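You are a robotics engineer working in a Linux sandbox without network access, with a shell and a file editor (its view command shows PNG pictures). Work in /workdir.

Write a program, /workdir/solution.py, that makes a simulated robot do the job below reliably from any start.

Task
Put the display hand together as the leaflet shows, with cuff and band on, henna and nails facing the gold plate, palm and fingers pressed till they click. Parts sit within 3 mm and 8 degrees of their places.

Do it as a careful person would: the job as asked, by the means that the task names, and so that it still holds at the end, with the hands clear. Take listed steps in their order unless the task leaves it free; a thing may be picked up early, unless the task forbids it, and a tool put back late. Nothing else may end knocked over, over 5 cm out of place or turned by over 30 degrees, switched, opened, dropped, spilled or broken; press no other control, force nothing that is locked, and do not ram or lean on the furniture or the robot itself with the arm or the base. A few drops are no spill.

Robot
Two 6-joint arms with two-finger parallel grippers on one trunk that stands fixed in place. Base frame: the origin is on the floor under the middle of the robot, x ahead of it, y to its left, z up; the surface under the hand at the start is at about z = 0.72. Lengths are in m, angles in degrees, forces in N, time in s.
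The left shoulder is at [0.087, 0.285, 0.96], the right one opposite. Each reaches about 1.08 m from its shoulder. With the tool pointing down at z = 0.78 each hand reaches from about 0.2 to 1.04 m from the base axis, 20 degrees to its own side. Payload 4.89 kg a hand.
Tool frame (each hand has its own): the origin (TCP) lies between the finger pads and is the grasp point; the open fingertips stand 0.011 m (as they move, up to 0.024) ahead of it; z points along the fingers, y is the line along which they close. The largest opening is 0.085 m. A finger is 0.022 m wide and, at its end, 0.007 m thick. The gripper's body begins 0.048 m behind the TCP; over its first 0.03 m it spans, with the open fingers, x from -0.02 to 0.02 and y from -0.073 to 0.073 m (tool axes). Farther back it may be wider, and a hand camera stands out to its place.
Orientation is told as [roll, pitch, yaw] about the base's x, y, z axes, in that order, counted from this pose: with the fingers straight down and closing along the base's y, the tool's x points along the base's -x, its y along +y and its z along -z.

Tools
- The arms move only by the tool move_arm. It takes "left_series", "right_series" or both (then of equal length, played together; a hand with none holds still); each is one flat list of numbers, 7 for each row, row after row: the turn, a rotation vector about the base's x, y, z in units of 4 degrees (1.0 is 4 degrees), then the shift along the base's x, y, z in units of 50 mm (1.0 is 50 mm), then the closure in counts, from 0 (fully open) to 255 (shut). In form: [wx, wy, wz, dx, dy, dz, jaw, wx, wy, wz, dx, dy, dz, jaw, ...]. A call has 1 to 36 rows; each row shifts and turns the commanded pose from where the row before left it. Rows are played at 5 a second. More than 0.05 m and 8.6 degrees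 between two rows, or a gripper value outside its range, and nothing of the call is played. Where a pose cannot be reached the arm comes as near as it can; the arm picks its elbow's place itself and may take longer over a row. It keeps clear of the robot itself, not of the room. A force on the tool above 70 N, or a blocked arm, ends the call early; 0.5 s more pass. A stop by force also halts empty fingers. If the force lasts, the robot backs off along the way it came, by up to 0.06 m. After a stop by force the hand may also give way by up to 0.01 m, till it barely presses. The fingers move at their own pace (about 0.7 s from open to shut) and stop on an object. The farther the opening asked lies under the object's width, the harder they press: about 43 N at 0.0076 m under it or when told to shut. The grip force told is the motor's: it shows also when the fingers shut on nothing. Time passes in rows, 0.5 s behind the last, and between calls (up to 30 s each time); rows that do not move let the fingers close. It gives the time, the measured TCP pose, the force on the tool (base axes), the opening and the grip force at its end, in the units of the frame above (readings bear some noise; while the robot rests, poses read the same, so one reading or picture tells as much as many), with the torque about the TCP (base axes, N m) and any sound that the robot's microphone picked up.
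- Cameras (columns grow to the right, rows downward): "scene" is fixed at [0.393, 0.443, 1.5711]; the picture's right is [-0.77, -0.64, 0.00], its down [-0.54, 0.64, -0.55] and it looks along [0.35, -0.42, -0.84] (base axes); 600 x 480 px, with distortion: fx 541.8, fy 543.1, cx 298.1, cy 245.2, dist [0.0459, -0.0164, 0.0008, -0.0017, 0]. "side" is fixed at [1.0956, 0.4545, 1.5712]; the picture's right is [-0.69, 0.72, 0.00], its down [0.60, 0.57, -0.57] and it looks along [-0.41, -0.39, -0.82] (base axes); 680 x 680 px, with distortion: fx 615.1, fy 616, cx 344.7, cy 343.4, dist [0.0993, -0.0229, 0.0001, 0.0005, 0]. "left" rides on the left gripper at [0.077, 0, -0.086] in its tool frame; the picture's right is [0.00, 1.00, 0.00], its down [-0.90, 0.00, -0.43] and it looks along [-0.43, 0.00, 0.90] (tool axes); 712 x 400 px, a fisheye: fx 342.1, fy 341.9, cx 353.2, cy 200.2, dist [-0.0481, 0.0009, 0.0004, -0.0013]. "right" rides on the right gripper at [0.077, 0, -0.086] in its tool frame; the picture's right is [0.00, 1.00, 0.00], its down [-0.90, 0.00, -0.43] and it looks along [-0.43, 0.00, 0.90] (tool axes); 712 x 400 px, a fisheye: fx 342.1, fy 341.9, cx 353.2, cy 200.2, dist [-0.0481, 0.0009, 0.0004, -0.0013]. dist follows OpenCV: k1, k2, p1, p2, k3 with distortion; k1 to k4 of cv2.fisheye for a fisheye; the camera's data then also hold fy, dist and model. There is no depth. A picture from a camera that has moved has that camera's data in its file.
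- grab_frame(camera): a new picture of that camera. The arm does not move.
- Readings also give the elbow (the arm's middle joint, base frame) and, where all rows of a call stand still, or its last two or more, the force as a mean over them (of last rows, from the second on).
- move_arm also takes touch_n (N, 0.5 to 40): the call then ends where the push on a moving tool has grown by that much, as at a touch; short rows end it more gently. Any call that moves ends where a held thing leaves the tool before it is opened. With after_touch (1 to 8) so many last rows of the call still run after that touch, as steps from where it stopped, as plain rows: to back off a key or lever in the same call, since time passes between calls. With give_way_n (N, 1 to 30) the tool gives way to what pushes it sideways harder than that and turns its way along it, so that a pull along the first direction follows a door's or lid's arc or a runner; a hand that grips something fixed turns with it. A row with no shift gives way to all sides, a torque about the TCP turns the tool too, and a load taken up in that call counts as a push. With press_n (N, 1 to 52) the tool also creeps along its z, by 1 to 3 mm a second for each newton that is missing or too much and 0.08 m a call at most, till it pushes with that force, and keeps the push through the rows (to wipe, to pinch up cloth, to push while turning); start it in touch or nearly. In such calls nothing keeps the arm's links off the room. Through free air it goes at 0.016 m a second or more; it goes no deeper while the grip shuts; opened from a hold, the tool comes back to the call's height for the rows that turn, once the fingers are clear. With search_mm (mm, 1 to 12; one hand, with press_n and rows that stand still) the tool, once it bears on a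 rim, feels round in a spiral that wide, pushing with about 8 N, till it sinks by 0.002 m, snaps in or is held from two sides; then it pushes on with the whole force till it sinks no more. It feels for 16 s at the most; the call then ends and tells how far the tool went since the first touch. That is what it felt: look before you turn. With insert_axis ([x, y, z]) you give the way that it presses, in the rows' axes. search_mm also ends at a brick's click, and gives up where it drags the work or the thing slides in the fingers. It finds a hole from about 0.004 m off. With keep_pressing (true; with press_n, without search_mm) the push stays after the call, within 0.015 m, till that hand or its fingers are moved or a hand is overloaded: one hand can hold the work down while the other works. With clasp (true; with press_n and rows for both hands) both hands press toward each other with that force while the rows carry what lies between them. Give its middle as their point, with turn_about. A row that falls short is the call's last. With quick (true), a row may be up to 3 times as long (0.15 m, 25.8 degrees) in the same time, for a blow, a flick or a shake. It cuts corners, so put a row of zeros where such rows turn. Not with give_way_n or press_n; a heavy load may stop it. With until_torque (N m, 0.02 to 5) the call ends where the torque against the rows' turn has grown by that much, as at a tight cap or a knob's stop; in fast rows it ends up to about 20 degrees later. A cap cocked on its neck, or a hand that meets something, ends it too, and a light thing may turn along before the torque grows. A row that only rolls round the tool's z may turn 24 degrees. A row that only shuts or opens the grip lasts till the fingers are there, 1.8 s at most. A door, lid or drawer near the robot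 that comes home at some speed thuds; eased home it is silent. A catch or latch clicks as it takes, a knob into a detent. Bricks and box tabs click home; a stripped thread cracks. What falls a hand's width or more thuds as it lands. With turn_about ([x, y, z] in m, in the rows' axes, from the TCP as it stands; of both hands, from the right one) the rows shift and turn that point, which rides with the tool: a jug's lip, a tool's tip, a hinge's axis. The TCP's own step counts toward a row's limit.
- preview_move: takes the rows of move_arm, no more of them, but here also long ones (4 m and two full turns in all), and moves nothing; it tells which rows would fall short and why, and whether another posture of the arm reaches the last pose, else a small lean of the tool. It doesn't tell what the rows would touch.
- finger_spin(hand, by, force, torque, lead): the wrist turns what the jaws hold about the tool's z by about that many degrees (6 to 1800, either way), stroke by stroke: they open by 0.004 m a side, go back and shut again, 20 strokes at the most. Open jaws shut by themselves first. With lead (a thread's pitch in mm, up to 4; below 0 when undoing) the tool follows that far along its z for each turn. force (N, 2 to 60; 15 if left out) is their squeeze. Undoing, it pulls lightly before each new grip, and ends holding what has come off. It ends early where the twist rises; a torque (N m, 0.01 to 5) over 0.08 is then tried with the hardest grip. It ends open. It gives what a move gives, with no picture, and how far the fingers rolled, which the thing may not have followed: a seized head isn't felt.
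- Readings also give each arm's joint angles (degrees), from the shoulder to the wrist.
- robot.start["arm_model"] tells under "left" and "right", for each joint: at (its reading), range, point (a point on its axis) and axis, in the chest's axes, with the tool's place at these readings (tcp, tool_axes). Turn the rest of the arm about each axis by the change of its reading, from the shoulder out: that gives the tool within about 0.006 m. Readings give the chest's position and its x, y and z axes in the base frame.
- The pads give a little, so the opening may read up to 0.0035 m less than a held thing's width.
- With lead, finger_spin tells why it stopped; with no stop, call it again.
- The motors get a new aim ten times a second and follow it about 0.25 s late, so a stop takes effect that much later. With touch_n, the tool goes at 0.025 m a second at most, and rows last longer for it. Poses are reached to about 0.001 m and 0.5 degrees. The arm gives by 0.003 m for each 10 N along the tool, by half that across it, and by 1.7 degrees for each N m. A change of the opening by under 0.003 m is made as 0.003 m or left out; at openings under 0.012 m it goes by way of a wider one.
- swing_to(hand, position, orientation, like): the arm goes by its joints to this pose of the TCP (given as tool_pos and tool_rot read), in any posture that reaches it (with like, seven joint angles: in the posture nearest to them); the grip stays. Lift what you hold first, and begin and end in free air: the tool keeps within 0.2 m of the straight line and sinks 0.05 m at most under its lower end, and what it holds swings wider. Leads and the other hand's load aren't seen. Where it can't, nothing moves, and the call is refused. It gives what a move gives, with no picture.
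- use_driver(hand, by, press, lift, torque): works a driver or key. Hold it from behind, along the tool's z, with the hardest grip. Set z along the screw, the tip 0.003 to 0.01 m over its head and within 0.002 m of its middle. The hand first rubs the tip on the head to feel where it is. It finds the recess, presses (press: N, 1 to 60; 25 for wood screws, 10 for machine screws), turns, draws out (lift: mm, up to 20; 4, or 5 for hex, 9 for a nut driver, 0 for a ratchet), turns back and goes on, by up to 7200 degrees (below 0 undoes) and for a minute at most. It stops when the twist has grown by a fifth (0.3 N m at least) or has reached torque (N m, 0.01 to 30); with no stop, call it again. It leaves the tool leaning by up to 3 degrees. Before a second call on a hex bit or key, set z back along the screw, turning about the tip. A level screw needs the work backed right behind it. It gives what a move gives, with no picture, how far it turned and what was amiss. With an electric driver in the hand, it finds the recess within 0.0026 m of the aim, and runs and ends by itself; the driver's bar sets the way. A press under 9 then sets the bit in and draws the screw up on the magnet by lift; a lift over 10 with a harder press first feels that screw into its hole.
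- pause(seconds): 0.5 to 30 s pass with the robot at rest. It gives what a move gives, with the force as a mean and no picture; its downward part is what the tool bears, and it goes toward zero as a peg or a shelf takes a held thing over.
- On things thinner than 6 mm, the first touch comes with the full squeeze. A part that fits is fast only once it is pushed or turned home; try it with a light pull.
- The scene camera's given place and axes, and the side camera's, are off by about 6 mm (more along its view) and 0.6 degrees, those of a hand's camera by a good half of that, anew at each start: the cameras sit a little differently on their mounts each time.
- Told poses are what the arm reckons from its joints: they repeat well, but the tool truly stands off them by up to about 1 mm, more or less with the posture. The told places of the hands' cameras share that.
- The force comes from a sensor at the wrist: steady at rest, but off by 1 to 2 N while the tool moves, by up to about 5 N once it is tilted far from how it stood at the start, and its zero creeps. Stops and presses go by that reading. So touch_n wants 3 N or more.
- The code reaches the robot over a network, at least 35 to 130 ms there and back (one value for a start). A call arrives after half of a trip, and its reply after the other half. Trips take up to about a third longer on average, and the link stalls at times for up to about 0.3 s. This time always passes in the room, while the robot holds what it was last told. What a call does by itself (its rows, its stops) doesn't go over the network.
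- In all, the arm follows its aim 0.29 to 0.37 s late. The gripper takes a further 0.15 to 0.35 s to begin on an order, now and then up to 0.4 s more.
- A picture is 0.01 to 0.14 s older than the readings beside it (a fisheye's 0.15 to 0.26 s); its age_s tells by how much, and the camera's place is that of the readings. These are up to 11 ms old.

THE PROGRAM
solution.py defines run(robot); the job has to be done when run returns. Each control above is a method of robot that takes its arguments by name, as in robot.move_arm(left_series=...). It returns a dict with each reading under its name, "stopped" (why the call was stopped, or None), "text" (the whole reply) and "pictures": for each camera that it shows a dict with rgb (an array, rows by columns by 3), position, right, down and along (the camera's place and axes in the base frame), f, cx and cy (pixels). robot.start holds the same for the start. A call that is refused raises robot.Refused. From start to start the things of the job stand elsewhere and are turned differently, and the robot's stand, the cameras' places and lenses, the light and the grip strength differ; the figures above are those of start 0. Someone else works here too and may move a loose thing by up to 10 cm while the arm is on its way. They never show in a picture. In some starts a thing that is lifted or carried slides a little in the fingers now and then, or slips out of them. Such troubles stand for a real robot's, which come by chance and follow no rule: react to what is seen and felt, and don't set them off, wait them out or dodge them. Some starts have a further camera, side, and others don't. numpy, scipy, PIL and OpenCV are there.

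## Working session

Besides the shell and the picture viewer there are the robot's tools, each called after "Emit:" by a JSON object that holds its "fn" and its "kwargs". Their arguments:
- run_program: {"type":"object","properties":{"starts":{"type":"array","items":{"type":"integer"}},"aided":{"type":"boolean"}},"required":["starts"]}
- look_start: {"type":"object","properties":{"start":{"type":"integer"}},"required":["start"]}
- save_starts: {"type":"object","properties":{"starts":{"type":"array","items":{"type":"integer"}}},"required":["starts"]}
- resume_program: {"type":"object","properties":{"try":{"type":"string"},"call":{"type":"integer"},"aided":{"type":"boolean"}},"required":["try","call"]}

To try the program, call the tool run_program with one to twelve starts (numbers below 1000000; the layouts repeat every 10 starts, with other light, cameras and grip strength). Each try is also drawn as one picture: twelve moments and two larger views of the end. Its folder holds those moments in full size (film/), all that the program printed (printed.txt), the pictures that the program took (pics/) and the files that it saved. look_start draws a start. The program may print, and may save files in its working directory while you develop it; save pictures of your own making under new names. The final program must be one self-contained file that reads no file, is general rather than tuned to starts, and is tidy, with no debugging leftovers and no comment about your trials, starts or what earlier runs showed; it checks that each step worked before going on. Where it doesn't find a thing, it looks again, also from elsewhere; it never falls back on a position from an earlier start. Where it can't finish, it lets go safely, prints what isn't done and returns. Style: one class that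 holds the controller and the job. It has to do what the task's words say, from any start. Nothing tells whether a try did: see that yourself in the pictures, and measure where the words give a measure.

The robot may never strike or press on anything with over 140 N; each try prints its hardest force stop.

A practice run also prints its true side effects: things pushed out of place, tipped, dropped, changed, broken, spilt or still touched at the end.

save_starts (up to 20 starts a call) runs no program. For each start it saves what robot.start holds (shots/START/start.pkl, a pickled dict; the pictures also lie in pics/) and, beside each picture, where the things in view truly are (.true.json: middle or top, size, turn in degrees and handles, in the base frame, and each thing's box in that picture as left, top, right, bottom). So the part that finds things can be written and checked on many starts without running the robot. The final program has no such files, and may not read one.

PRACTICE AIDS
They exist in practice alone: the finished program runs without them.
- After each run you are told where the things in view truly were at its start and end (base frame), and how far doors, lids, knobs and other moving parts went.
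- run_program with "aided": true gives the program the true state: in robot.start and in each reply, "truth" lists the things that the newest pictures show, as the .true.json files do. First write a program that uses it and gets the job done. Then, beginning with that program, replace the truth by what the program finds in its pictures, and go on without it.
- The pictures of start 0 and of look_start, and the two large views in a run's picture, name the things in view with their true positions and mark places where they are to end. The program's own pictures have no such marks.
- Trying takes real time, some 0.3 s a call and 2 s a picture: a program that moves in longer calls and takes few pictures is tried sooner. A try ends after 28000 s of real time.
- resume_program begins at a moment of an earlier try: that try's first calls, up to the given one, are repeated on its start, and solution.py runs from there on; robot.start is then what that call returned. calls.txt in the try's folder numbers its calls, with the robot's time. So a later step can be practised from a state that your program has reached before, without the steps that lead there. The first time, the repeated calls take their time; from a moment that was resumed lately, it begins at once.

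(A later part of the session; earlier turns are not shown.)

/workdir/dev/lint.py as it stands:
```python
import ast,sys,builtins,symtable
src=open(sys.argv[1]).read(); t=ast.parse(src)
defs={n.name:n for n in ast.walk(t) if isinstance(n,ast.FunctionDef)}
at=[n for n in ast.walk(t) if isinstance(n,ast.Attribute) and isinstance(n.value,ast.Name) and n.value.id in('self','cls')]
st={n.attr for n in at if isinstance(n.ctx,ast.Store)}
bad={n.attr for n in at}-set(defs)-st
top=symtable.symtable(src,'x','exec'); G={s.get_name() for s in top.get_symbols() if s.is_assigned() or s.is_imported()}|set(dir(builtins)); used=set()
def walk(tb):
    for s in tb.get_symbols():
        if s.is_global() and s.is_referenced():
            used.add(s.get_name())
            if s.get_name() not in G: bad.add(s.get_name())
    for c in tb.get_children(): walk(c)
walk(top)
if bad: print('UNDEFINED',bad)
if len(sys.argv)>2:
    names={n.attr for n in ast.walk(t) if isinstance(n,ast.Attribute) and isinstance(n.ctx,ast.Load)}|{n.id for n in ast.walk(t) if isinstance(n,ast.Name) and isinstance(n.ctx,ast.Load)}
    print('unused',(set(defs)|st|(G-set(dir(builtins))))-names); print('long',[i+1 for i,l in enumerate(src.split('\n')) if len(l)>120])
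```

```bash
cd /workdir && ls && wc -l src/*.py dev/*.py && cat build.sh && cat runs/017_start1/log.txt | tail -60
```

```text
build.sh
dev
pics
runs
shots
solution.py
src
start0
w
    91 src/a_head.py
    20 src/b_init.py
   109 src/c_shapes.py
   114 src/d_vision.py
   148 src/e_motion.py
    76 src/f_move.py
   110 src/g_look.py
   247 src/h_find.py
   264 src/i_handle.py
   170 src/k_job.py
    42 dev/ba.py
    40 dev/base0.py
    45 dev/base1.py
    31 dev/dbg.py
    31 dev/dv.py
    12 dev/e1.py
    22 dev/e2.py
    28 dev/e3.py
    12 dev/e4.py
    21 dev/e5.py
    24 dev/e6.py
    11 dev/e7.py
    31 dev/e8.py
     4 dev/ed.py
    31 dev/kin.py
    18 dev/lint.py
  1349 dev/sol.py
    13 dev/t1.py
    52 dev/t2.py
    13 dev/t3.py
    18 dev/t4.py
     3 dev/t5.py
    19 dev/t6.py
    10 dev/t7.py
    52 dev/vis.py
    21 dev/x1.py
     9 dev/x2.py
     4 dev/x3.py
  3315 total
#!/bin/bash
# build.sh [extra files]: concatenates the sources into dev/sol.py; with -s also into solution.py
cd /workdir; cat src/[a-y]_*.py > dev/sol.py; [ -f src/z_run.py ] && cat src/z_run.py >> dev/sol.py
if [ "$1" = "-s" ]; then shift; cat dev/sol.py "$@" > solution.py; fi
python dev/lint.py dev/sol.py
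62 f2 STATE
66 f4 confirm stand err[ 0.3 -0.3 -0.6] yaw -8.8/-9 tilt 0.5/0 0.7088
69 f6 confirm stand err[ 0.7 -0.3 -0.6] yaw -8.8/-9 tilt 0.4/0 0.6173
76 f6 hold stand 0.0469 [ 0.9 -2.2  0.5]
81 f6 set_down stand [-0.81 -0.16 -0.47]
93 f8 confirm stand err[-0.  -0.5 -1. ] yaw -164.8/-165 tilt 0.3/0 0.6489
98 f10 confirm band err[-0.3 -0.1  0.1] yaw 0.0/180 tilt 0.9/0 0.6101
101 f12 confirm band err[-0.2 -0.2  0.1] yaw 0.0/180 tilt 0.4/0 0.6078
108 f12 hold band 0.0211 [0.8 0.  0.2]
113 f12 set_down band [0.33 0.38 0.43]
116 f12 STATE
116 f12 MOUNT cuff 232.1
122 f14 confirm cuff err[ 0.4 -0.4 -0.8] yaw -0.0/107 tilt 0.6/0 0.827
125 f16 confirm cuff err[ 0.7 -0.4 -0.8] yaw -0.0/107 tilt 0.2/0 0.8097
132 f16 hold cuff 0.0604 [ 0.4 -0.1  0.5]
137 f16 set_down cuff [ 0.8   0.52 -0.38]
145 f18 confirm cuff err[ 0.5  0.7 -0.1] yaw -179.9/-73 tilt 0.4/0 0.6834
148 f20 confirm cuff err[0.5 0.9 0.6] yaw -179.9/-73 tilt 0.5/0 0.8067
155 f20 hold cuff 0.0604 [0.2 0.  0.4]
169 f21 register stand [ 0.04 -0.43 -0.45] 0.4981
171 f22 register stand [1.29 0.39 0.47] 0.3925
171 f23 align cuff err[-0.5 -0.1 -0.3] yaw 150.9/-103 tilt 0.9/1 0.6039 [-0.37  0.33 -0.86] [ 0.31 -0.8   0.26]
182 f23 lowered cuff 2.454 [-0.1  0.  -0.2] None
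186 f24 register stand [-0.37  0.69 -0.07] 0.5792
188 f25 register stand [0.85 0.28 0.98] 0.4893
188 f26 seated cuff err[-0.6 -0.4 -0.5] yaw -164.8/-102 tilt 0.3/0 0.7112 1 [-0.57 -0.04  0.95] [0.18 0.28 0.  ]
189 f26 STATE
189 f26 MOUNT palm 372
196 f28 confirm palm err[0.  0.3 0.2] yaw -163.9/-164 tilt 89.9/90 0.7883
199 f30 confirm palm err[0.1 0.5 0. ] yaw -164.1/-164 tilt 89.9/90 0.8036
205 f30 hold palm 0.0779 [-0.9  0.2  0.9]
```

```bash
cd /workdir && cat src/a_head.py src/b_init.py src/c_shapes.py src/d_vision.py
```

```text
"""Puts the display hand together: cuff, palm, thumb, four fingers, band.

The left arm fetches the parts and lends its camera as a second view; the right arm fits them from above.
Poses are 4 x 4 matrices in metres. In a part's own frame z is up, -y faces the gold plate, and the thumb is at -x.
"""
from itertools import combinations, islice, product
from types import SimpleNamespace as Record

import cv2
import numpy as np
from numpy.linalg import inv, norm
from scipy.optimize import least_squares
from scipy.spatial import cKDTree
from scipy.spatial.transform import Rotation

MM = 0.001
X, Y, Z = np.eye(3)
HANDS = ("left", "right")

# The robot: the left arm's foot (the right arm is its mirror image), and the opening for some closure counts.
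ARM_FOOT = np.array([0.06, 0.42, 0.96])
MIRROR = {"left": np.eye(4), "right": np.diag([1.0, -1, 1, 1])}
OPENINGS, CLOSURES = (0, 0.0089, 0.0185, 0.0318, 0.0522, 0.0725, 0.0851), (255, 230, 200, 160, 100, 40, 0)
WIDE = 0.085

# The kit, in millimetres. For each finger: length, bend (degrees), seat on the palm (x, z) and the nail's colour.
FINGERS = {
    "thumb": Record(length=59, bend=20, seat=(-56, 30), nail=-15),
    "index": Record(length=73, bend=0, seat=(-31.5, 78), nail=15),
    "middle": Record(length=82, bend=0, seat=(-10.5, 78), nail=165),
    "ring": Record(length=76, bend=0, seat=(10.5, 78), nail=65),
    "little": Record(length=61, bend=0, seat=(31.5, 78), nail=55),
}
PALM_OUTLINE = [(23, 0), (36, 18), (43, 46), (43, 78), (-43, 78), (-43, 30), (-67.5, 30), (-65.8, 19), (-42, 7), (-23, 0)]
WIDTHS = {"stand": 0.0467, "cuff": 0.06, "band": 0.0215, "palm": 0.024, "collar": 0.0185, "shaft": 0.015}
BENCH, SHELF = (0.4, 0.28), (0.56, 0.24)
FELT, POST = 0.007, 0.01
NAIL_SIZE, NAIL_PLACE, NAIL_LEAN = (5.2, 2.2, 8), (0, -5.8, 0.5), 6
WOOD_HUE = (0.12, -0.2)

# Pictures are mapped onto this part of the table, in cells of this size, at two heights.
WORK_AREA = ((0.22, -0.26), (1.22, 0.44))
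CELL = 0.002
SLICES = (0.013, 0.05)
BARE, WOOD, MARK, METAL, LIT = range(5)


def unit(v):
    v = np.asarray(v, float)
    return v / (norm(v, axis=-1, keepdims=True) + 1e-12)


def frame(origin, z, x):
    """The pose at origin whose z axis is z and whose x axis comes nearest to x."""
    z = unit(z)
    y = unit(np.cross(z, x))
    pose = np.eye(4)
    pose[:3] = np.column_stack([np.cross(y, z), y, z, origin])
    return pose


def shift(by):
    pose = np.eye(4)
    pose[:3, 3] = by
    return pose


def turn(degrees, about=(0, 0, 0)):
    """The turn by a rotation vector, given in degrees, about a point."""
    pose = np.eye(4)
    pose[:3, :3] = Rotation.from_rotvec(degrees, degrees=True).as_matrix()
    pose[:3, 3] = about - pose[:3, :3] @ about
    return pose


def turn_between(a, b):
    return Rotation.from_matrix(b[:3, :3] @ a[:3, :3].T).as_rotvec(degrees=True)


def apply(pose, points):
    return np.asarray(points) @ pose[:3, :3].T + pose[:3, 3]


def heading(azimuth, dip=0):
    azimuth, dip = np.radians([azimuth, dip])
    return np.array([np.cos(azimuth) * np.cos(dip), np.sin(azimuth) * np.cos(dip), -np.sin(dip)])


class DisplayHand:
    """The controller and the job."""

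    def __init__(self, robot):
        self.robot = robot
        self.reading = robot.start
        self.shapes = self.kit()
        self.cube = self.mesh([self.block((0, 0, 0), (1, 1, 1))]).triangles / MM
        self.closure = dict.fromkeys(HANDS, 0.0)
        self.held = dict.fromkeys(HANDS)
        self.mounts = {hand: inv(self.tool(hand)) @ self.told_camera(robot.start["pictures"][hand]) for hand in HANDS}
        self.corrections = {hand: np.eye(4) for hand in HANDS}
        self.gains = {hand: np.ones(3, np.float32) for hand in HANDS}
        self.table = 0.72
        self.poses = {}
        self.pegs = []
        self.board = None
        self.leaflet = self.clutter = np.zeros((0, 4))
        self.fitted = {}
        self.tries = 0
        self.chance = np.random.default_rng(0)
        self.clicked = False

    # ---- Shapes: each is a list of solids, and a solid is a stack of rings (mm) with a finish between each two ----

    @staticmethod
    def lathe(profile, finish=WOOD, at=(0, 0, 0), sides=24):
        angles = np.arange(sides) * 2 * np.pi / sides
        rings = [np.column_stack([r * np.cos(angles), r * np.sin(angles), np.full(sides, z)]) for r, z in profile]
        return np.array(rings) + at, finish

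    @staticmethod
    def slab(outline, low, high, bevel=0.0, finish=WOOD):
        """A prism over an anticlockwise outline, with its edges rounded by bevel."""
        corners = np.array(outline, float)
        sides = unit(np.roll(corners, -1, 0) - corners)
        inward = sides[:, ::-1] * [-1, 1]
        before = np.roll(inward, 1, 0)
        mitre = (inward + before) / (1 + np.sum(inward * before, 1, keepdims=True))
        steps = [(1, 0), (0.3, 0.3), (0, 1)] if bevel else [(0, 0)]
        levels = [(corners + a * bevel * mitre, low + b * bevel) for a, b in steps]
        levels += [(corners + a * bevel * mitre, high - b * bevel) for a, b in steps[::-1]]
        middle = np.broadcast_to(corners.mean(0), corners.shape)
        levels = [(middle, low), *levels, (middle, high)]
        return np.array([np.column_stack([ring, np.full(len(ring), z)]) for ring, z in levels]), finish

    @classmethod
    def block(cls, low, high, bevel=0.0, finish=BARE):
        outline = [(low[0], low[1]), (high[0], low[1]), (high[0], high[1]), (low[0], high[1])]
        return cls.slab(outline, low[2], high[2], bevel, finish)

    @staticmethod
    def mesh(solids):
        """Triangles, points on the surface, and points along the edges with the faces on either side."""
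        triangles, skin, edges = [], [], []
        for rings, finish in solids:
            here = rings * MM
            ahead = np.roll(here, -1, 1)
            a, b, c, d = here[:-1], ahead[:-1], ahead[1:], here[1:]
            triangles += [np.stack(three, 2).reshape(-1, 3, 3) for three in ((a, b, c), (a, c, d))]
            finish = np.broadcast_to(np.reshape(finish, (-1, 1, 1)), (*a.shape[:2], 1))
            face = np.concatenate([unit(np.cross(c - a, d - b)), finish], 2)
            edges.append(np.concatenate([a, d, np.roll(face, 1, 1), face], 2).reshape(-1, 14))
            edges.append(np.concatenate([b[1:], a[1:], face[:-1], face[1:]], 2).reshape(-1, 14))
            for p, q, r, s in zip(*(corner.reshape(-1, 3) for corner in (a, b, c, d))):
                u = np.linspace(0, 1, int(max(norm(q - p), norm(r - s)) / (3 * MM)) + 2)[:, None, None]
                v = np.linspace(0, 1, int(max(norm(s - p), norm(r - q)) / (3 * MM)) + 2)[:, None]
                skin.append(((p + u * (q - p)) * (1 - v) + (s + u * (r - s)) * v).reshape(-1, 3))
        triangles, skin, edges = np.vstack(triangles), np.vstack(skin), np.vstack(edges)
        area = norm(np.cross(triangles[:, 1] - triangles[:, 0], triangles[:, 2] - triangles[:, 0]), axis=1)
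        counts = np.ceil(norm(edges[:, 3:6] - edges[:, :3], axis=1) / (2 * MM)).astype(int)
        share = np.concatenate([(np.arange(n) + 0.5) / max(n, 1) for n in counts])[:, None]
        edges = np.repeat(edges, counts, 0)
        way = edges[:, 3:6] - edges[:, :3]
        low, high = skin.min(0), skin.max(0)
        return Record(triangles=triangles[area > 1e-10], low=low, high=high, middle=(low + high) / 2,
                      round=np.ptp([*high[:2], *-low[:2]]) < 0.1 * MM,
                      skin=skin[np.unique(np.round(skin / (3 * MM)), axis=0, return_index=True)[1]],
                      points=edges[:, :3] + share * way, tangents=unit(way),
                      lengths=norm(way, axis=1) / np.repeat(counts, counts),
                      normals=np.stack([edges[:, 6:9], edges[:, 10:13]], 1), finishes=edges[:, [9, 13]])

    def finger_solids(self, finger):
        neck = finger.length - 8.4
        heights = [16 + (finger.length - 16) * share for share in (0, 0.36, 0.396, 0.615, 0.651)]
        shaft = [(np.interp(z, [16, neck], [8.05, 6.9]), z) for z in heights]
        dome = [(6.9 * np.cos(a), neck + 7.6 * np.sin(a)) for a in np.linspace(0, np.pi / 2, 6)]
        rings, _ = self.lathe([(0, 0.4), (9.2, 0.4), (9.2, 16), *shaft, *dome])
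        rings[4:] = apply(turn(-finger.bend * Y, 16 * Z), rings[4:])
        return [(rings, [WOOD] * 4 + [MARK, WOOD, MARK] + [WOOD] * 6)]

    def kit(self):
        def pin(radius, x, z):
            profile = [(radius + 0.3, 0.05), (radius, 0.05), (radius, 10.5), (radius - 0.8, 12), (0, 12)]
            return self.lathe(profile, [WOOD, METAL, METAL, METAL], (x, 0, z), 16)

        def hoop(inner, outer, height, sides):
            mid = (inner + outer) / 2
            profile = [(mid, 0), (outer, 0), (outer, height), (inner, height), (inner, 0), (mid, 0)]
            return [self.lathe(profile, [WOOD, WOOD, LIT, WOOD, WOOD], sides=sides)]

        body, _ = self.slab(PALM_OUTLINE, -12, 12, bevel=2.5)
        body[[0, -1], :, 1] = 24
        solids = {name: self.finger_solids(finger) for name, finger in FINGERS.items()}
        solids["palm"] = [(apply(turn(90 * X), body), WOOD)] + [pin(3, *finger.seat) for finger in FINGERS.values()]
        solids["stand"] = [self.block((-59.6, -49.6, 0.5), (59.6, 49.6, 20), 2, WOOD), pin(3.5, -11.5, 66), pin(3.5, 11.5, 66),
                           self.lathe([(25, 20.05), (24.2, 20.05), (22.5, 65.7), (0, 66)], [MARK, WOOD, LIT], sides=48)]
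        solids["cuff"] = hoop(26.3, 29.9, 15.5, 48)
        solids["band"] = hoop(8.5, 10.7, 8, 24)
        solids["peg"] = [self.lathe([(0, 0), (3, 0), (3, 11), (2, 12), (0, 12)], sides=16)]
        solids["post"] = [self.lathe([(0, -10), (10, -10), (10, 0), (6, 0), (6, 5), (0, 5)])]
        solids["pads"] = [self.block((-11.8, y, -27.9), (10.2, y + 7.5, 9.6)) for y in (-50.05, 42.55)]
        return {name: self.mesh(parts) for name, parts in solids.items()}

    @staticmethod
    def tip(width):
        """How far the fingertips stand ahead of the TCP at an opening."""
        return np.sqrt(0.057 ** 2 - (width / 2 - 0.0063) ** 2) - 0.033

    def gripper_boxes(self, width):
        """Boxes (low and high corner, tool frame) that hold the gripper; the first two are its pads."""
        gap, tip = width / 2 / MM, self.tip(width) / MM
        jaw = [[(-11, gap, tip - 37.5), (11, gap + 7.5, tip)],
               [(-8, gap + 7, tip - 38), (8, gap + 14, tip - 5)],
               [(-19.5, gap + 1, tip - 58), (19.5, gap + 31, tip - 38)],
               [(-19.5, min(gap, 8), -96), (19.5, 63 + gap / 4, tip - 58)]]
        boxes = [np.sort(np.multiply(box, [1, side, 1]), 0) for box in jaw for side in (1, -1)]
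        boxes += [[(-25, -40, -80), (25, 40, -48)], [(-38, -38, -200), (38, 38, -80)],
                  [(-56, -19, -123), (-30, 19, -79)], [(38, -10, -128), (66, 10, -102)],
                  [(62, -20, -119), (101, 20, -87)]]
        return np.array(boxes, float) * MM

    # ---- Measuring in pictures ----

    @staticmethod
    def project(view, points):
        x, y, z = np.moveaxis(apply(inv(view.pose), points), -1, 0)
        radius = np.hypot(x, y) + 1e-12
        angle = np.arctan2(radius, z)
        scale = angle * np.polyval([*view.dist[::-1], 1], angle ** 2) / radius
        return np.stack([x * scale, y * scale], -1) * view.focal + view.centre

    @staticmethod
    def rays(view, pixels):
        """Unit rays through pixels, in the camera's axes."""
        flat = (pixels - view.centre) / view.focal
        angle = radius = norm(flat, axis=-1, keepdims=True) + 1e-12
        for _ in range(8):
            angle = radius / np.polyval([*view.dist[::-1], 1], angle ** 2)
        return np.concatenate([flat * np.sin(angle) / radius, np.cos(angle)], -1)

    @staticmethod
    def colours(view, pixels):
        return cv2.remap(view.image, pixels.astype(np.float32), None, cv2.INTER_LINEAR)

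    @staticmethod
    def warmth(colours):
        """Red against blue, which shade hardly changes: high for wood and gold, low for felt."""
        return np.log((colours[..., 0] + 6) / (colours[..., 2] + 6))

    @staticmethod
    def framed(view, pixels, border=4):
        inside = (pixels > border) & (pixels < np.array(view.image.shape[1::-1]) - border - 1)
        return inside.all(-1) & (norm(pixels - view.centre, axis=-1) < view.focal[0] - border)

    @staticmethod
    def hidden(eye, points, triangles, slack=0.7 * MM):
        """Which points lie behind one of the triangles, seen from the eye."""
        sight = points - eye
        sight = (sight - slack * unit(sight)).astype(np.float32)
        a, b, c = np.moveaxis(triangles - eye, 1, 0)
        walls = np.stack([np.cross(b, c), np.cross(c, a), np.cross(a, b)])
        volume = np.sum(a * walls[0], 1)
        facing = volume < -1e-14
        weights = (walls[:, facing] / volume[facing, None]).astype(np.float32) @ sight.T
        return ((weights.min(0) > 0) & (weights.sum(0) > 1)).any(0)

    def outline(self, view, shape, pose, screens):
        """The edge points that a view shows, their pixels, the way across them and the finishes on that way."""
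        eye = view.pose[:3, 3]
        front = np.einsum("nij,nj->ni", shape.normals, apply(inv(pose), eye) - shape.points) > 0
        convex = np.sum(np.cross(shape.normals[:, 0], shape.normals[:, 1]) * shape.tangents, 1) > 0
        drawn = front.all(1) & (shape.finishes[:, 0] != shape.finishes[:, 1])
        chosen = np.flatnonzero(drawn | ((front[:, 0] != front[:, 1]) & convex))
        points = apply(pose, shape.points[chosen])
        pixels = self.project(view, points)
        along = self.project(view, points + MM * shape.tangents[chosen] @ pose[:3, :3].T) - pixels
        finishes = np.where(front[chosen], shape.finishes[chosen], -1)
        seen = self.framed(view, pixels) & ~self.hidden(eye, points, np.vstack([apply(pose, shape.triangles), screens]))
        spans = np.minimum(norm(along, axis=1) * shape.lengths[chosen] / MM / 4, 1)
        return points[seen], pixels[seen], (unit(along)[:, ::-1] * [-1, 1])[seen], finishes[seen], spans[seen]

    def edges_across(self, view, pixels, across, finishes, reach):
        """The offsets (pixels) of the picture's edges on the way across each edge point, and how well they suit it."""
        steps = np.arange(-reach - 1.5, reach + 1.6, 0.5)
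        colours = self.colours(view, pixels[:, None] + steps[:, None] * across[:, None])
        red, green, blue = np.moveaxis(colours[:, 2:] - colours[:, :-2], -1, 0)
        light = (red + green + blue) / 3
        strength = np.sqrt(0.4 * light ** 2 + (red - blue) ** 2 + (green - (red + blue) / 2) ** 2)
        before, peak, after = strength[:, :-2], strength[:, 1:-1], strength[:, 2:]
        offsets = steps[2:-2] + np.clip(0.25 * (before - after) / (before - 2 * peak + after - 1e-6), -0.5, 0.5)
        warming = (self.warmth(colours[:, 4:]) - self.warmth(colours[:, :-4]))
        warm = np.isin(finishes, (WOOD, LIT, MARK)).astype(float)
        shade = np.select([finishes == MARK, finishes == LIT], [-1.0, 1.0]) * warm.all(1, keepdims=True)
        suits = np.clip(1 + 12 * (np.diff(warm) * warming - 0.06), 0.2, 1) ** np.abs(np.diff(warm))
        suits *= np.diff(shade) * light[:, 1:-1] >= 0
        contrast = suits * peak / (colours[:, 2:-2].mean(-1) + 25) * ((peak >= before) & (peak > after))
        merit = contrast ** 2 / (contrast ** 2 + 0.04 ** 2) * np.sqrt(contrast / (contrast.max(1, keepdims=True) + 1e-9))
        return offsets, merit

    def fit(self, shape, guess, views, slack=(5, 5, 5, 8, 8, 8), reaches=(9, 5, 3), screens=(), focus=None):
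        """Moves a shape till its edges lie on the pictures' edges. Returns its pose and the share of edges found.

        slack is how far (mm, degrees; base axes) the guess may be off; edges near the focus count the most.
        """
        pose, share = guess, 0.0
        prior = np.diag(1 / np.square(slack, dtype=float))
        prior[3:, 3:] += 1e4 * shape.round * np.outer(guess[:3, 2], guess[:3, 2])
        for reach in reaches:
            middle = apply(pose, shape.middle)
            found = []
            for view in views:
                points, pixels, across, finishes, spans = self.outline(view, shape, pose, np.vstack([view.screens, *screens]))
                if len(points) < 5:
                    continue
                slope = np.column_stack([np.sum((self.project(view, points + 0.1 * MM * axis) - pixels) * across, 1) * 10
                                         for axis in (X, Y, Z)])
                slope = np.hstack([slope, np.radians(np.cross((points - middle) / MM, slope))])
                if focus is not None:
                    spans = spans / (1 + (norm(points - focus, axis=1) / 0.02) ** 2)
                found.append((slope, spans, *self.edges_across(view, pixels, across, finishes, reach)))
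            if not found:
                return guess, 0.0
            slope, spans, offsets, merit = map(np.concatenate, zip(*found))
            gone = np.concatenate([(middle - apply(guess, shape.middle)) / MM, turn_between(guess, pose)])
            step = np.zeros(6)
            for spread in np.geomspace(0.6 * reach, max(0.15 * reach, 0.7), 7):
                belief = merit * np.exp(-0.5 * ((offsets - (slope @ step)[:, None]) / spread) ** 2)
                total = belief.sum(1) + 1e-9
                weighted = slope.T * (spans * total / (total + 0.25))
                step = np.linalg.solve(weighted @ slope + prior, weighted @ (np.sum(belief * offsets, 1) / total) - prior @ gone)
            pose = shift(step[:3] * MM) @ turn(step[3:], middle) @ pose
            match = merit * np.exp(-0.5 * (offsets - (slope @ step)[:, None]) ** 2)
            share = np.average(match.max(1), weights=spans)
        return pose, share
```

```bash
cd /workdir && cat src/e_motion.py src/f_move.py src/g_look.py
```

```text
    # ---- The arms: kinematics, room to move, paths ----

    def tool(self, hand):
        pose = shift(self.reading[hand + "_tool_pos"])
        pose[:3, :3] = Rotation.from_euler("xyz", self.reading[hand + "_tool_rot"], degrees=True).as_matrix() * [-1, 1, -1]
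        return pose

    def width(self, hand):
        return float(np.clip(self.reading[hand + "_gripper_width"], 0, WIDE))

    def force(self, hand):
        return np.array(self.reading[hand + "_ft_force"], float)

    @staticmethod
    def other(hand):
        return HANDS[hand == "left"]

    @staticmethod
    def posture(hand, pose):
        """The wrist's three angles and the links (start, end, radius) with the elbow up; None where out of reach."""
        pose = MIRROR[hand] @ pose @ MIRROR[hand]
        across, _, ahead, place = pose[:3].T
        flange = place - 0.242 * ahead - ARM_FOOT
        if norm(flange[:2]) < 0.2:
            return None
        swing = np.degrees(np.arctan2(flange[1], flange[0]) + np.arcsin(0.134 / norm(flange[:2])))
        out, side = heading(swing), heading(swing + 90)
        dip = np.degrees(np.arctan2(-ahead @ out, -ahead[2]))
        axis = heading(swing, dip)
        wrist = flange - 0.1 * axis + 0.134 * side
        fold = (wrist @ wrist - 0.425 ** 2 - 0.392 ** 2) / (2 * 0.425 * 0.392)
        if not -0.9 < fold < 0.99:
            return None
        elbow = np.arccos(fold)
        lift = np.degrees(np.arctan2(wrist @ out, wrist[2]) - np.arctan2(0.392 * np.sin(elbow), 0.425 + 0.392 * fold))
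        yaw = np.degrees(np.arccos(np.clip(-ahead @ side, -1, 1)))
        roll = np.degrees(np.arctan2(across @ np.cross(ahead, axis), -across @ axis))
        if abs(roll) > 168 or not 15 < yaw < 165 or not -60 < lift + np.degrees(elbow) - dip < 265:
            return None
        bend = 0.425 * heading(swing, lift - 90)
        links = [(-0.138 * side, bend - 0.138 * side, 0.065), (bend - 0.15 * side, bend, 0.065),
                 (bend - 0.007 * side, wrist - 0.007 * side, 0.048), (wrist + 0.015 * side, wrist - 0.134 * side, 0.048),
                 (flange - 0.125 * axis, flange, 0.048), (flange - 0.025 * ahead, flange + 0.05 * ahead, 0.045)]
        ends = apply(MIRROR[hand], np.array([link[:2] for link in links]) + ARM_FOOT)
        return Record(wrist=np.array([dip, yaw, roll]), ends=ends, radii=np.array([link[2] for link in links]))

    @staticmethod
    def pose_from_wrist(hand, place, wrist):
        """The tool's pose at a place with the wrist at these angles."""
        place = apply(MIRROR[hand], place)
        dip, (yaw, roll) = wrist[0], np.radians(wrist[1:])
        x, y, _ = place - ARM_FOOT
        swing = np.degrees(np.arctan2(y, x) + np.arcsin(np.clip((0.134 + 0.242 * np.cos(yaw)) / np.hypot(x, y), -1, 1)))
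        axis = heading(swing, dip)
        ahead = heading(swing, dip + 90) * np.sin(yaw) - heading(swing + 90) * np.cos(yaw)
        return MIRROR[hand] @ frame(place, ahead, np.cross(ahead, axis) * np.sin(roll) - axis * np.cos(roll)) @ MIRROR[hand]

    @staticmethod
    def balls(points, radius=0.0):
        points = np.reshape(points, (-1, 3))
        return np.column_stack([points, np.broadcast_to(radius, len(points))])

    def link_balls(self, posture, count=6):
        ends = posture.ends[:count]
        return self.balls(np.linspace(ends[:, 0], ends[:, 1], 12, axis=1), np.repeat(posture.radii[:count], 12))

    def arm_balls(self, hand, pose, width):
        """An arm and its gripper as balls (x, y, z, radius)."""
        boxes = self.gripper_boxes(width)
        grid = np.array(list(product((0, 0.5, 1), (0, 0.5, 1), (0, 0.33, 0.67, 1))))
        gripper = self.balls(apply(pose, boxes[:, :1] + grid * np.diff(boxes, axis=1)))
        posture = self.posture(hand, pose)
        return np.vstack([gripper, self.link_balls(posture)]) if posture else gripper

    def things(self, but=()):
        """All that stands on the table, as balls."""
        placed = [item for item in self.poses.items() if item[0] not in but] + [("peg", pose) for pose in self.pegs]
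        return np.vstack([self.clutter] + [self.balls(apply(pose, self.shapes[name].skin)) for name, pose in placed])

    def obstacles(self, hand, but=()):
        other = self.other(hand)
        balls = [self.things(but), self.arm_balls(other, self.tool(other), self.width(other))]
        load = self.held[other]
        if load and load.name not in but:
            balls.append(self.balls(apply(self.tool(other) @ load.pose, self.shapes[load.name].skin)))
        return np.vstack(balls)

    @staticmethod
    def box_gap(pose, boxes, balls, limit=0.05):
        """The least gap between boxes, given in a frame at pose, and balls; no more than limit."""
        points = apply(inv(pose), balls[:, :3])
        reach = limit + balls[:, 3:]
        near = ((points > boxes[:, 0].min(0) - reach) & (points < boxes[:, 1].max(0) + reach)).all(1)
        outside = np.maximum(boxes[:, :1] - points[near], points[near] - boxes[:, 1:])
        gaps = norm(np.maximum(outside, 0), axis=2) + np.minimum(outside.max(2), 0) - balls[near, 3]
        return gaps.min(initial=limit)

    @staticmethod
    def lowest(pose, boxes):
        return pose[2, 3] + (boxes * pose[2, :3]).min(1).sum(1).min()

    def room(self, hand, pose, width, balls, load=None, floor=-np.inf):
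        """The least gap that the arm, its gripper and its load leave at a pose; the links count as 15 mm thicker."""
        posture = self.posture(hand, pose)
        if not posture:
            return -1.0
        bodies = [(pose, self.gripper_boxes(width))]
        if load:
            bodies.append((pose @ load.pose, np.array([[self.shapes[load.name].low, self.shapes[load.name].high]])))
        around = np.vstack([balls, self.link_balls(posture, 3)])
        gaps = [min(self.box_gap(*body, around), self.lowest(*body) - floor) for body in bodies]
        for (start, end), radius in zip(posture.ends, posture.radii + 0.015):
            bottom = min(start[2], end[2]) - radius
            high = balls[balls[:, 2] + balls[:, 3] > bottom - 0.05]
            share = np.clip((high[:, :3] - start) @ (end - start) / np.sum((end - start) ** 2), 0, 1)
            gap = norm(high[:, :3] - start - share[:, None] * (end - start), axis=1) - high[:, 3] - radius
            gaps.append(gap.min(initial=bottom - self.table))
        return min(gaps)

    def sweep(self, hand, stations):
        """Poses, a row apart, through stations (place and wrist angles)."""
        poses = []
        for start, end in zip(stations, stations[1:]):
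            count = int(norm(end[:3] - start[:3]) / 0.03 + norm(end[3:] - start[3:]) / 8) + 1
            poses += [self.pose_from_wrist(hand, *np.split(station, 2)) for station in np.linspace(start, end, count + 1)[1:]]
        return poses

    def routes(self, hand, goal, height):
        """Paths to the goal that touch nothing: straight, over the top, then by random detours."""
        here, width, load, balls = self.tool(hand), self.width(hand), self.held[hand], self.obstacles(hand)
        _, lift, _, elbow, bow, yaw, roll = self.reading[hand + "_joint angles"]
        start = np.array([*here[:3, 3], lift + elbow - bow, yaw, roll])
        end = np.array([*goal[:3, 3], *self.posture(hand, goal).wrist])
        ends = [(pose, self.room(hand, pose, width, balls, load, self.table + height)) for pose in (here, goal)]

        def free(pose):
            need = min(0.015, *(gap - 0.002 + 0.1 * norm(pose[:3, 3] - at[:3, 3]) for at, gap in ends))
            return self.room(hand, pose, width, balls, load, self.table + height) > need

        rises = [np.array([0, 0, rise, 0, 0, 0]) for rise in (0.04, 0.1, 0.18)]
        detours = [[]] + [[start + a * rise, end + b * rise] for rise in rises for a, b in ((1, 1), (1, 0), (0, 1))]
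        scatter = np.random.default_rng(0).normal(size=(150, 2, 6)) * [0.1, 0.1, 0.06, 25, 20, 25] + rises[1]
        detours += list(np.linspace(start, end, 4)[1:3] + scatter * np.linspace(0.4, 1.4, 150)[:, None, None])
        for detour in detours:
            poses = self.sweep(hand, [start, *detour, end])
            if all(free(pose) for first in (2, 0, 1, 3) for pose in poses[first::4]):
                yield poses

    # ---- Moving ----

    def call(self, control, **arguments):
        self.reading = getattr(self.robot, control)(**arguments)
        self.clicked |= any(sound in str(self.reading.get("heard")) for sound in ("snap", "click"))
        for hand, load in self.held.items():
            if load and self.width(hand) < load.width - 0.006:
                self.held[hand] = None
                raise RuntimeError(f"the {load.name} slipped out of the {hand} hand")

    def rows(self, hand, poses, step=0.045, spin_step=8.4):
        rows, last = [], self.tool(hand)
        for pose in poses:
            spin, way = turn_between(last, pose), pose[:3, 3] - last[:3, 3]
            count = int(max(norm(spin) / spin_step, norm(way) / step)) + 1
            rows += [[*spin / count / 4, *way / count / 0.05, self.closure[hand]]] * count
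            last = pose
        return rows

    def play(self, hand, rows, **guard):
        """Plays rows to their end, or to a touch where the guard asks for that."""
        for first in range(0, len(rows), 36):
            self.call("move_arm", **{hand + "_series": np.ravel(rows[first:first + 36]).tolist()}, **guard)
            if self.reading["stopped"] and not guard:
                raise RuntimeError(self.reading["stopped"])
            if self.reading["stopped"]:
                return False
        return True

    def allowed(self, hand, poses):
        """Whether the robot itself expects to get through these poses."""
        rows = self.rows(hand, poses[::-(len(poses) // 36 + 1)][::-1], step=4, spin_step=360)
        return "fall short" not in self.robot.preview_move(**{hand + "_series": np.ravel(rows).tolist()})["text"]

    def glide(self, hand, goal, step=0.015, **guard):
        return self.play(hand, self.rows(hand, [goal], step), **guard)

    def nudge(self, hand, way, step=0.015, **guard):
        return self.glide(hand, shift(way) @ self.tool(hand), step, **guard)

    def miss(self, hand, goal):
        return norm(self.tool(hand)[:3, 3] - goal[:3, 3])

    def settle(self, hand, goal):
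        for _ in range(4):
            if self.miss(hand, goal) < 0.15 * MM and norm(turn_between(self.tool(hand), goal)) < 0.2:
                break
            self.play(hand, self.rows(hand, [goal] * 3, 0.01, 5))

    def reach(self, hand, goal, height=0.09):
        """Goes to the goal, at least height over the table on the way. False where there is no way."""
        if not self.posture(hand, goal):
            return False
        for poses in islice(self.routes(hand, goal, height), 4):
            if self.allowed(hand, poses):
                self.play(hand, self.rows(hand, poses + [goal] * 2))
                if self.miss(hand, goal) > 0.01:
                    raise RuntimeError(f"the {hand} arm fell short")
                return True
        return False

    def travel(self, hand, goal, height=0.09):
        if not self.reach(hand, goal, height):
            raise RuntimeError(f"no clear way for the {hand} arm")

    def park(self, hand):
        goal = MIRROR[hand] @ frame((0.42, 0.5, self.table + 0.33), -Z, -X) @ MIRROR[hand]
        if self.miss(hand, goal) > 0.02:
            self.travel(hand, goal)

    def grip(self, hand, opening):
        closure = float(np.interp(opening, OPENINGS, CLOSURES).round())
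        if closure != self.closure[hand]:
            self.closure[hand] = closure
            self.play(hand, [[0] * 6 + [closure]] * 4)

    # ---- Taking pictures ----

    @staticmethod
    def told_camera(picture):
        return frame(picture["position"], picture["along"], picture["right"])

    def box_triangles(self, pose, boxes):
        low, size = boxes[:, None, :1] - MM, np.diff(boxes, axis=1)[:, None] + 2 * MM
        return apply(pose, (low + self.cube * size).reshape(-1, 3, 3))

    def look(self, hand):
        self.call("pause", seconds=0.5)
        picture = self.robot.grab_frame(camera=hand)["pictures"][hand]
        other = self.other(hand)
        screens = [self.box_triangles(self.tool(hand), self.gripper_boxes(self.width(hand))[:8]),
                   self.box_triangles(self.tool(other), self.gripper_boxes(self.width(other)))]
        return Record(pose=self.told_camera(picture) @ self.corrections[hand], screens=np.vstack(screens),
                      image=cv2.GaussianBlur(np.asarray(picture["rgb"], np.float32) * self.gains[hand], (0, 0), 0.6),
                      focal=np.array([picture["f"], picture["fy"]]), centre=np.array([picture["cx"], picture["cy"]]),
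                      dist=np.array(picture["dist"]))

    def aimed(self, hand, target, azimuth, dip, distance):
        """The tool's pose for its camera to look at a target in this direction."""
        camera = frame(target - distance * heading(azimuth, dip), heading(azimuth, dip), heading(azimuth - 90))
        return camera @ inv(self.mounts[hand] @ self.corrections[hand])

    def look_at(self, hand, target, azimuth, dip, distance, height=0.09):
        """A picture of the target from the free place that comes nearest to the one asked for."""
        balls = self.obstacles(hand)
        changes = product((0, -15, 15, -30, 30, -50, 50, -80, 80), (0, 10, -10, 22, -22), (0, 0.025, 0.05, 0.1, 0.17))
        for aside, steeper, farther in sorted(changes, key=lambda change: norm(np.divide(change, (25, 12, 0.04)))):
            goal = self.aimed(hand, target, azimuth + aside, dip + steeper, distance + farther)
            if (self.room(hand, goal, self.width(hand), balls, self.held[hand], self.table + height) > 0.015
                    and self.reach(hand, goal, height)):
                return self.look(hand)
        raise RuntimeError(f"no place for the {hand} camera")

    @staticmethod
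    def bearing(hand, point):
        x, y, _ = point - apply(MIRROR[hand], ARM_FOOT)
        return np.degrees(np.arctan2(y, x))

    # ---- Calibrating the hand cameras, and mapping what stands around ----

    def match(self, views):
        """Features seen in two views: the views' numbers and the two rays."""
        sift, features = cv2.SIFT_create(contrastThreshold=0.015), []
        for view in views:
            spots, marks = sift.detectAndCompute(view.image.mean(2).clip(0, 255).astype(np.uint8), None)
            features.append((np.array([spot.pt for spot in spots]) - 0.25, marks))
        numbers, pixels = [], []
        for i, j in combinations(range(len(views)), 2):
            for best, second in cv2.BFMatcher().knnMatch(features[i][1], features[j][1], k=2):
                a, b = features[i][0][best.queryIdx], features[j][0][best.trainIdx]
                if best.distance < 0.72 * second.distance and norm(a - b) > 5:
                    numbers.append((i, j))
                    pixels.append((a, b))
        if len(numbers) < 50:
            raise RuntimeError("too little to see for calibrating a camera")
        return np.array(numbers), self.rays(views[0], np.array(pixels))

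    def calibrate(self, hand, views):
        """Finds how the camera sits on its mount, corrects the views, and returns the points seen in two of them.

        The features fix the camera's turn, and the gripper's own pads its place.
        """
        numbers, rays = self.match(views)
        told, pivot = np.array([view.pose for view in views]), inv(self.mounts[hand])[:3, 3]

        def correction(numbers6):
            return turn(numbers6[3:], pivot) @ shift(numbers6[:3] * MM)

        def sights(numbers6):
            cameras = (told @ correction(numbers6))[numbers]
            return cameras[..., :3, 3], np.einsum("nkij,nkj->nki", cameras[..., :3, :3], rays)

        def misses(numbers6):
            eyes, ways = sights(numbers6)
            planes = np.cross(unit(np.diff(eyes, axis=1)), ways)
            return views[0].focal[0] * np.sum(planes[:, 0] * ways[:, 1], 1) / norm(planes, axis=(1, 2))

        good = np.abs(misses(np.zeros(6))) < 12
        rough = least_squares(lambda x: np.append(misses(x)[good], x / 10), np.zeros(6), loss="soft_l1", f_scale=0.5).x
        blend = Record(**{**vars(views[0]), "image": np.mean([view.image for view in views], 0),
                          "pose": self.mounts[hand] @ correction(rough),
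                          "screens": self.box_triangles(np.eye(4), self.gripper_boxes(WIDE)[2:8])})
        pads, _ = self.fit(self.shapes["pads"], np.eye(4), [blend], (3, 3, 3, 0.01, 0.01, 0.01))
        place = rough[:3] - pads[:3, 3] @ blend.pose[:3, :3] / MM
        spin = least_squares(lambda x: misses(np.append(place, x))[good], rough[3:], loss="cauchy", f_scale=0.4).x
        fine = np.append(place, spin)
        self.corrections[hand] = self.corrections[hand] @ correction(fine)
        for view in views:
            view.pose = view.pose @ correction(fine)
        eyes, ways = sights(fine)
        normal = np.cross(ways[:, 0], ways[:, 1])
        depth = np.sum(np.cross(eyes[:, 1] - eyes[:, 0], ways[:, 1]) * normal, 1) / np.sum(normal ** 2, 1)
        sure = (np.abs(misses(fine)) < 1) & (norm(normal, axis=1) > 0.2) & (depth > 0.08)
        return (eyes[:, 0] + depth[:, None] * ways[:, 0])[sure]

    def overview(self, hand):
        """Pictures of the table from high up and from many sides."""
        self.park(self.other(hand))
        self.grip(hand, WIDE)
        sights = {"left": [(0.45, 0.25, -70, 80), (0.45, -0.02, -125, 65), (0.62, -0.02, -90, 85), (0.75, -0.1, -100, 60),
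                           (0.95, -0.08, -55, 60), (1.0, 0.1, -15, 68), (0.72, 0.03, 0, 62), (0.72, 0.2, 30, 80)],
                  "right": [(0.7, -0.05, 10, 55), (0.7, -0.15, -40, 55), (0.65, -0.12, -85, 65), (0.6, 0, 0, 85),
                            (0.55, 0.05, 80, 75)]}[hand]
        return [self.look_at(hand, np.array([x, y, self.table]), azimuth, dip, 0.38 / np.sin(np.radians(dip)), 0.27)
                for x, y, azimuth, dip in sights]
```

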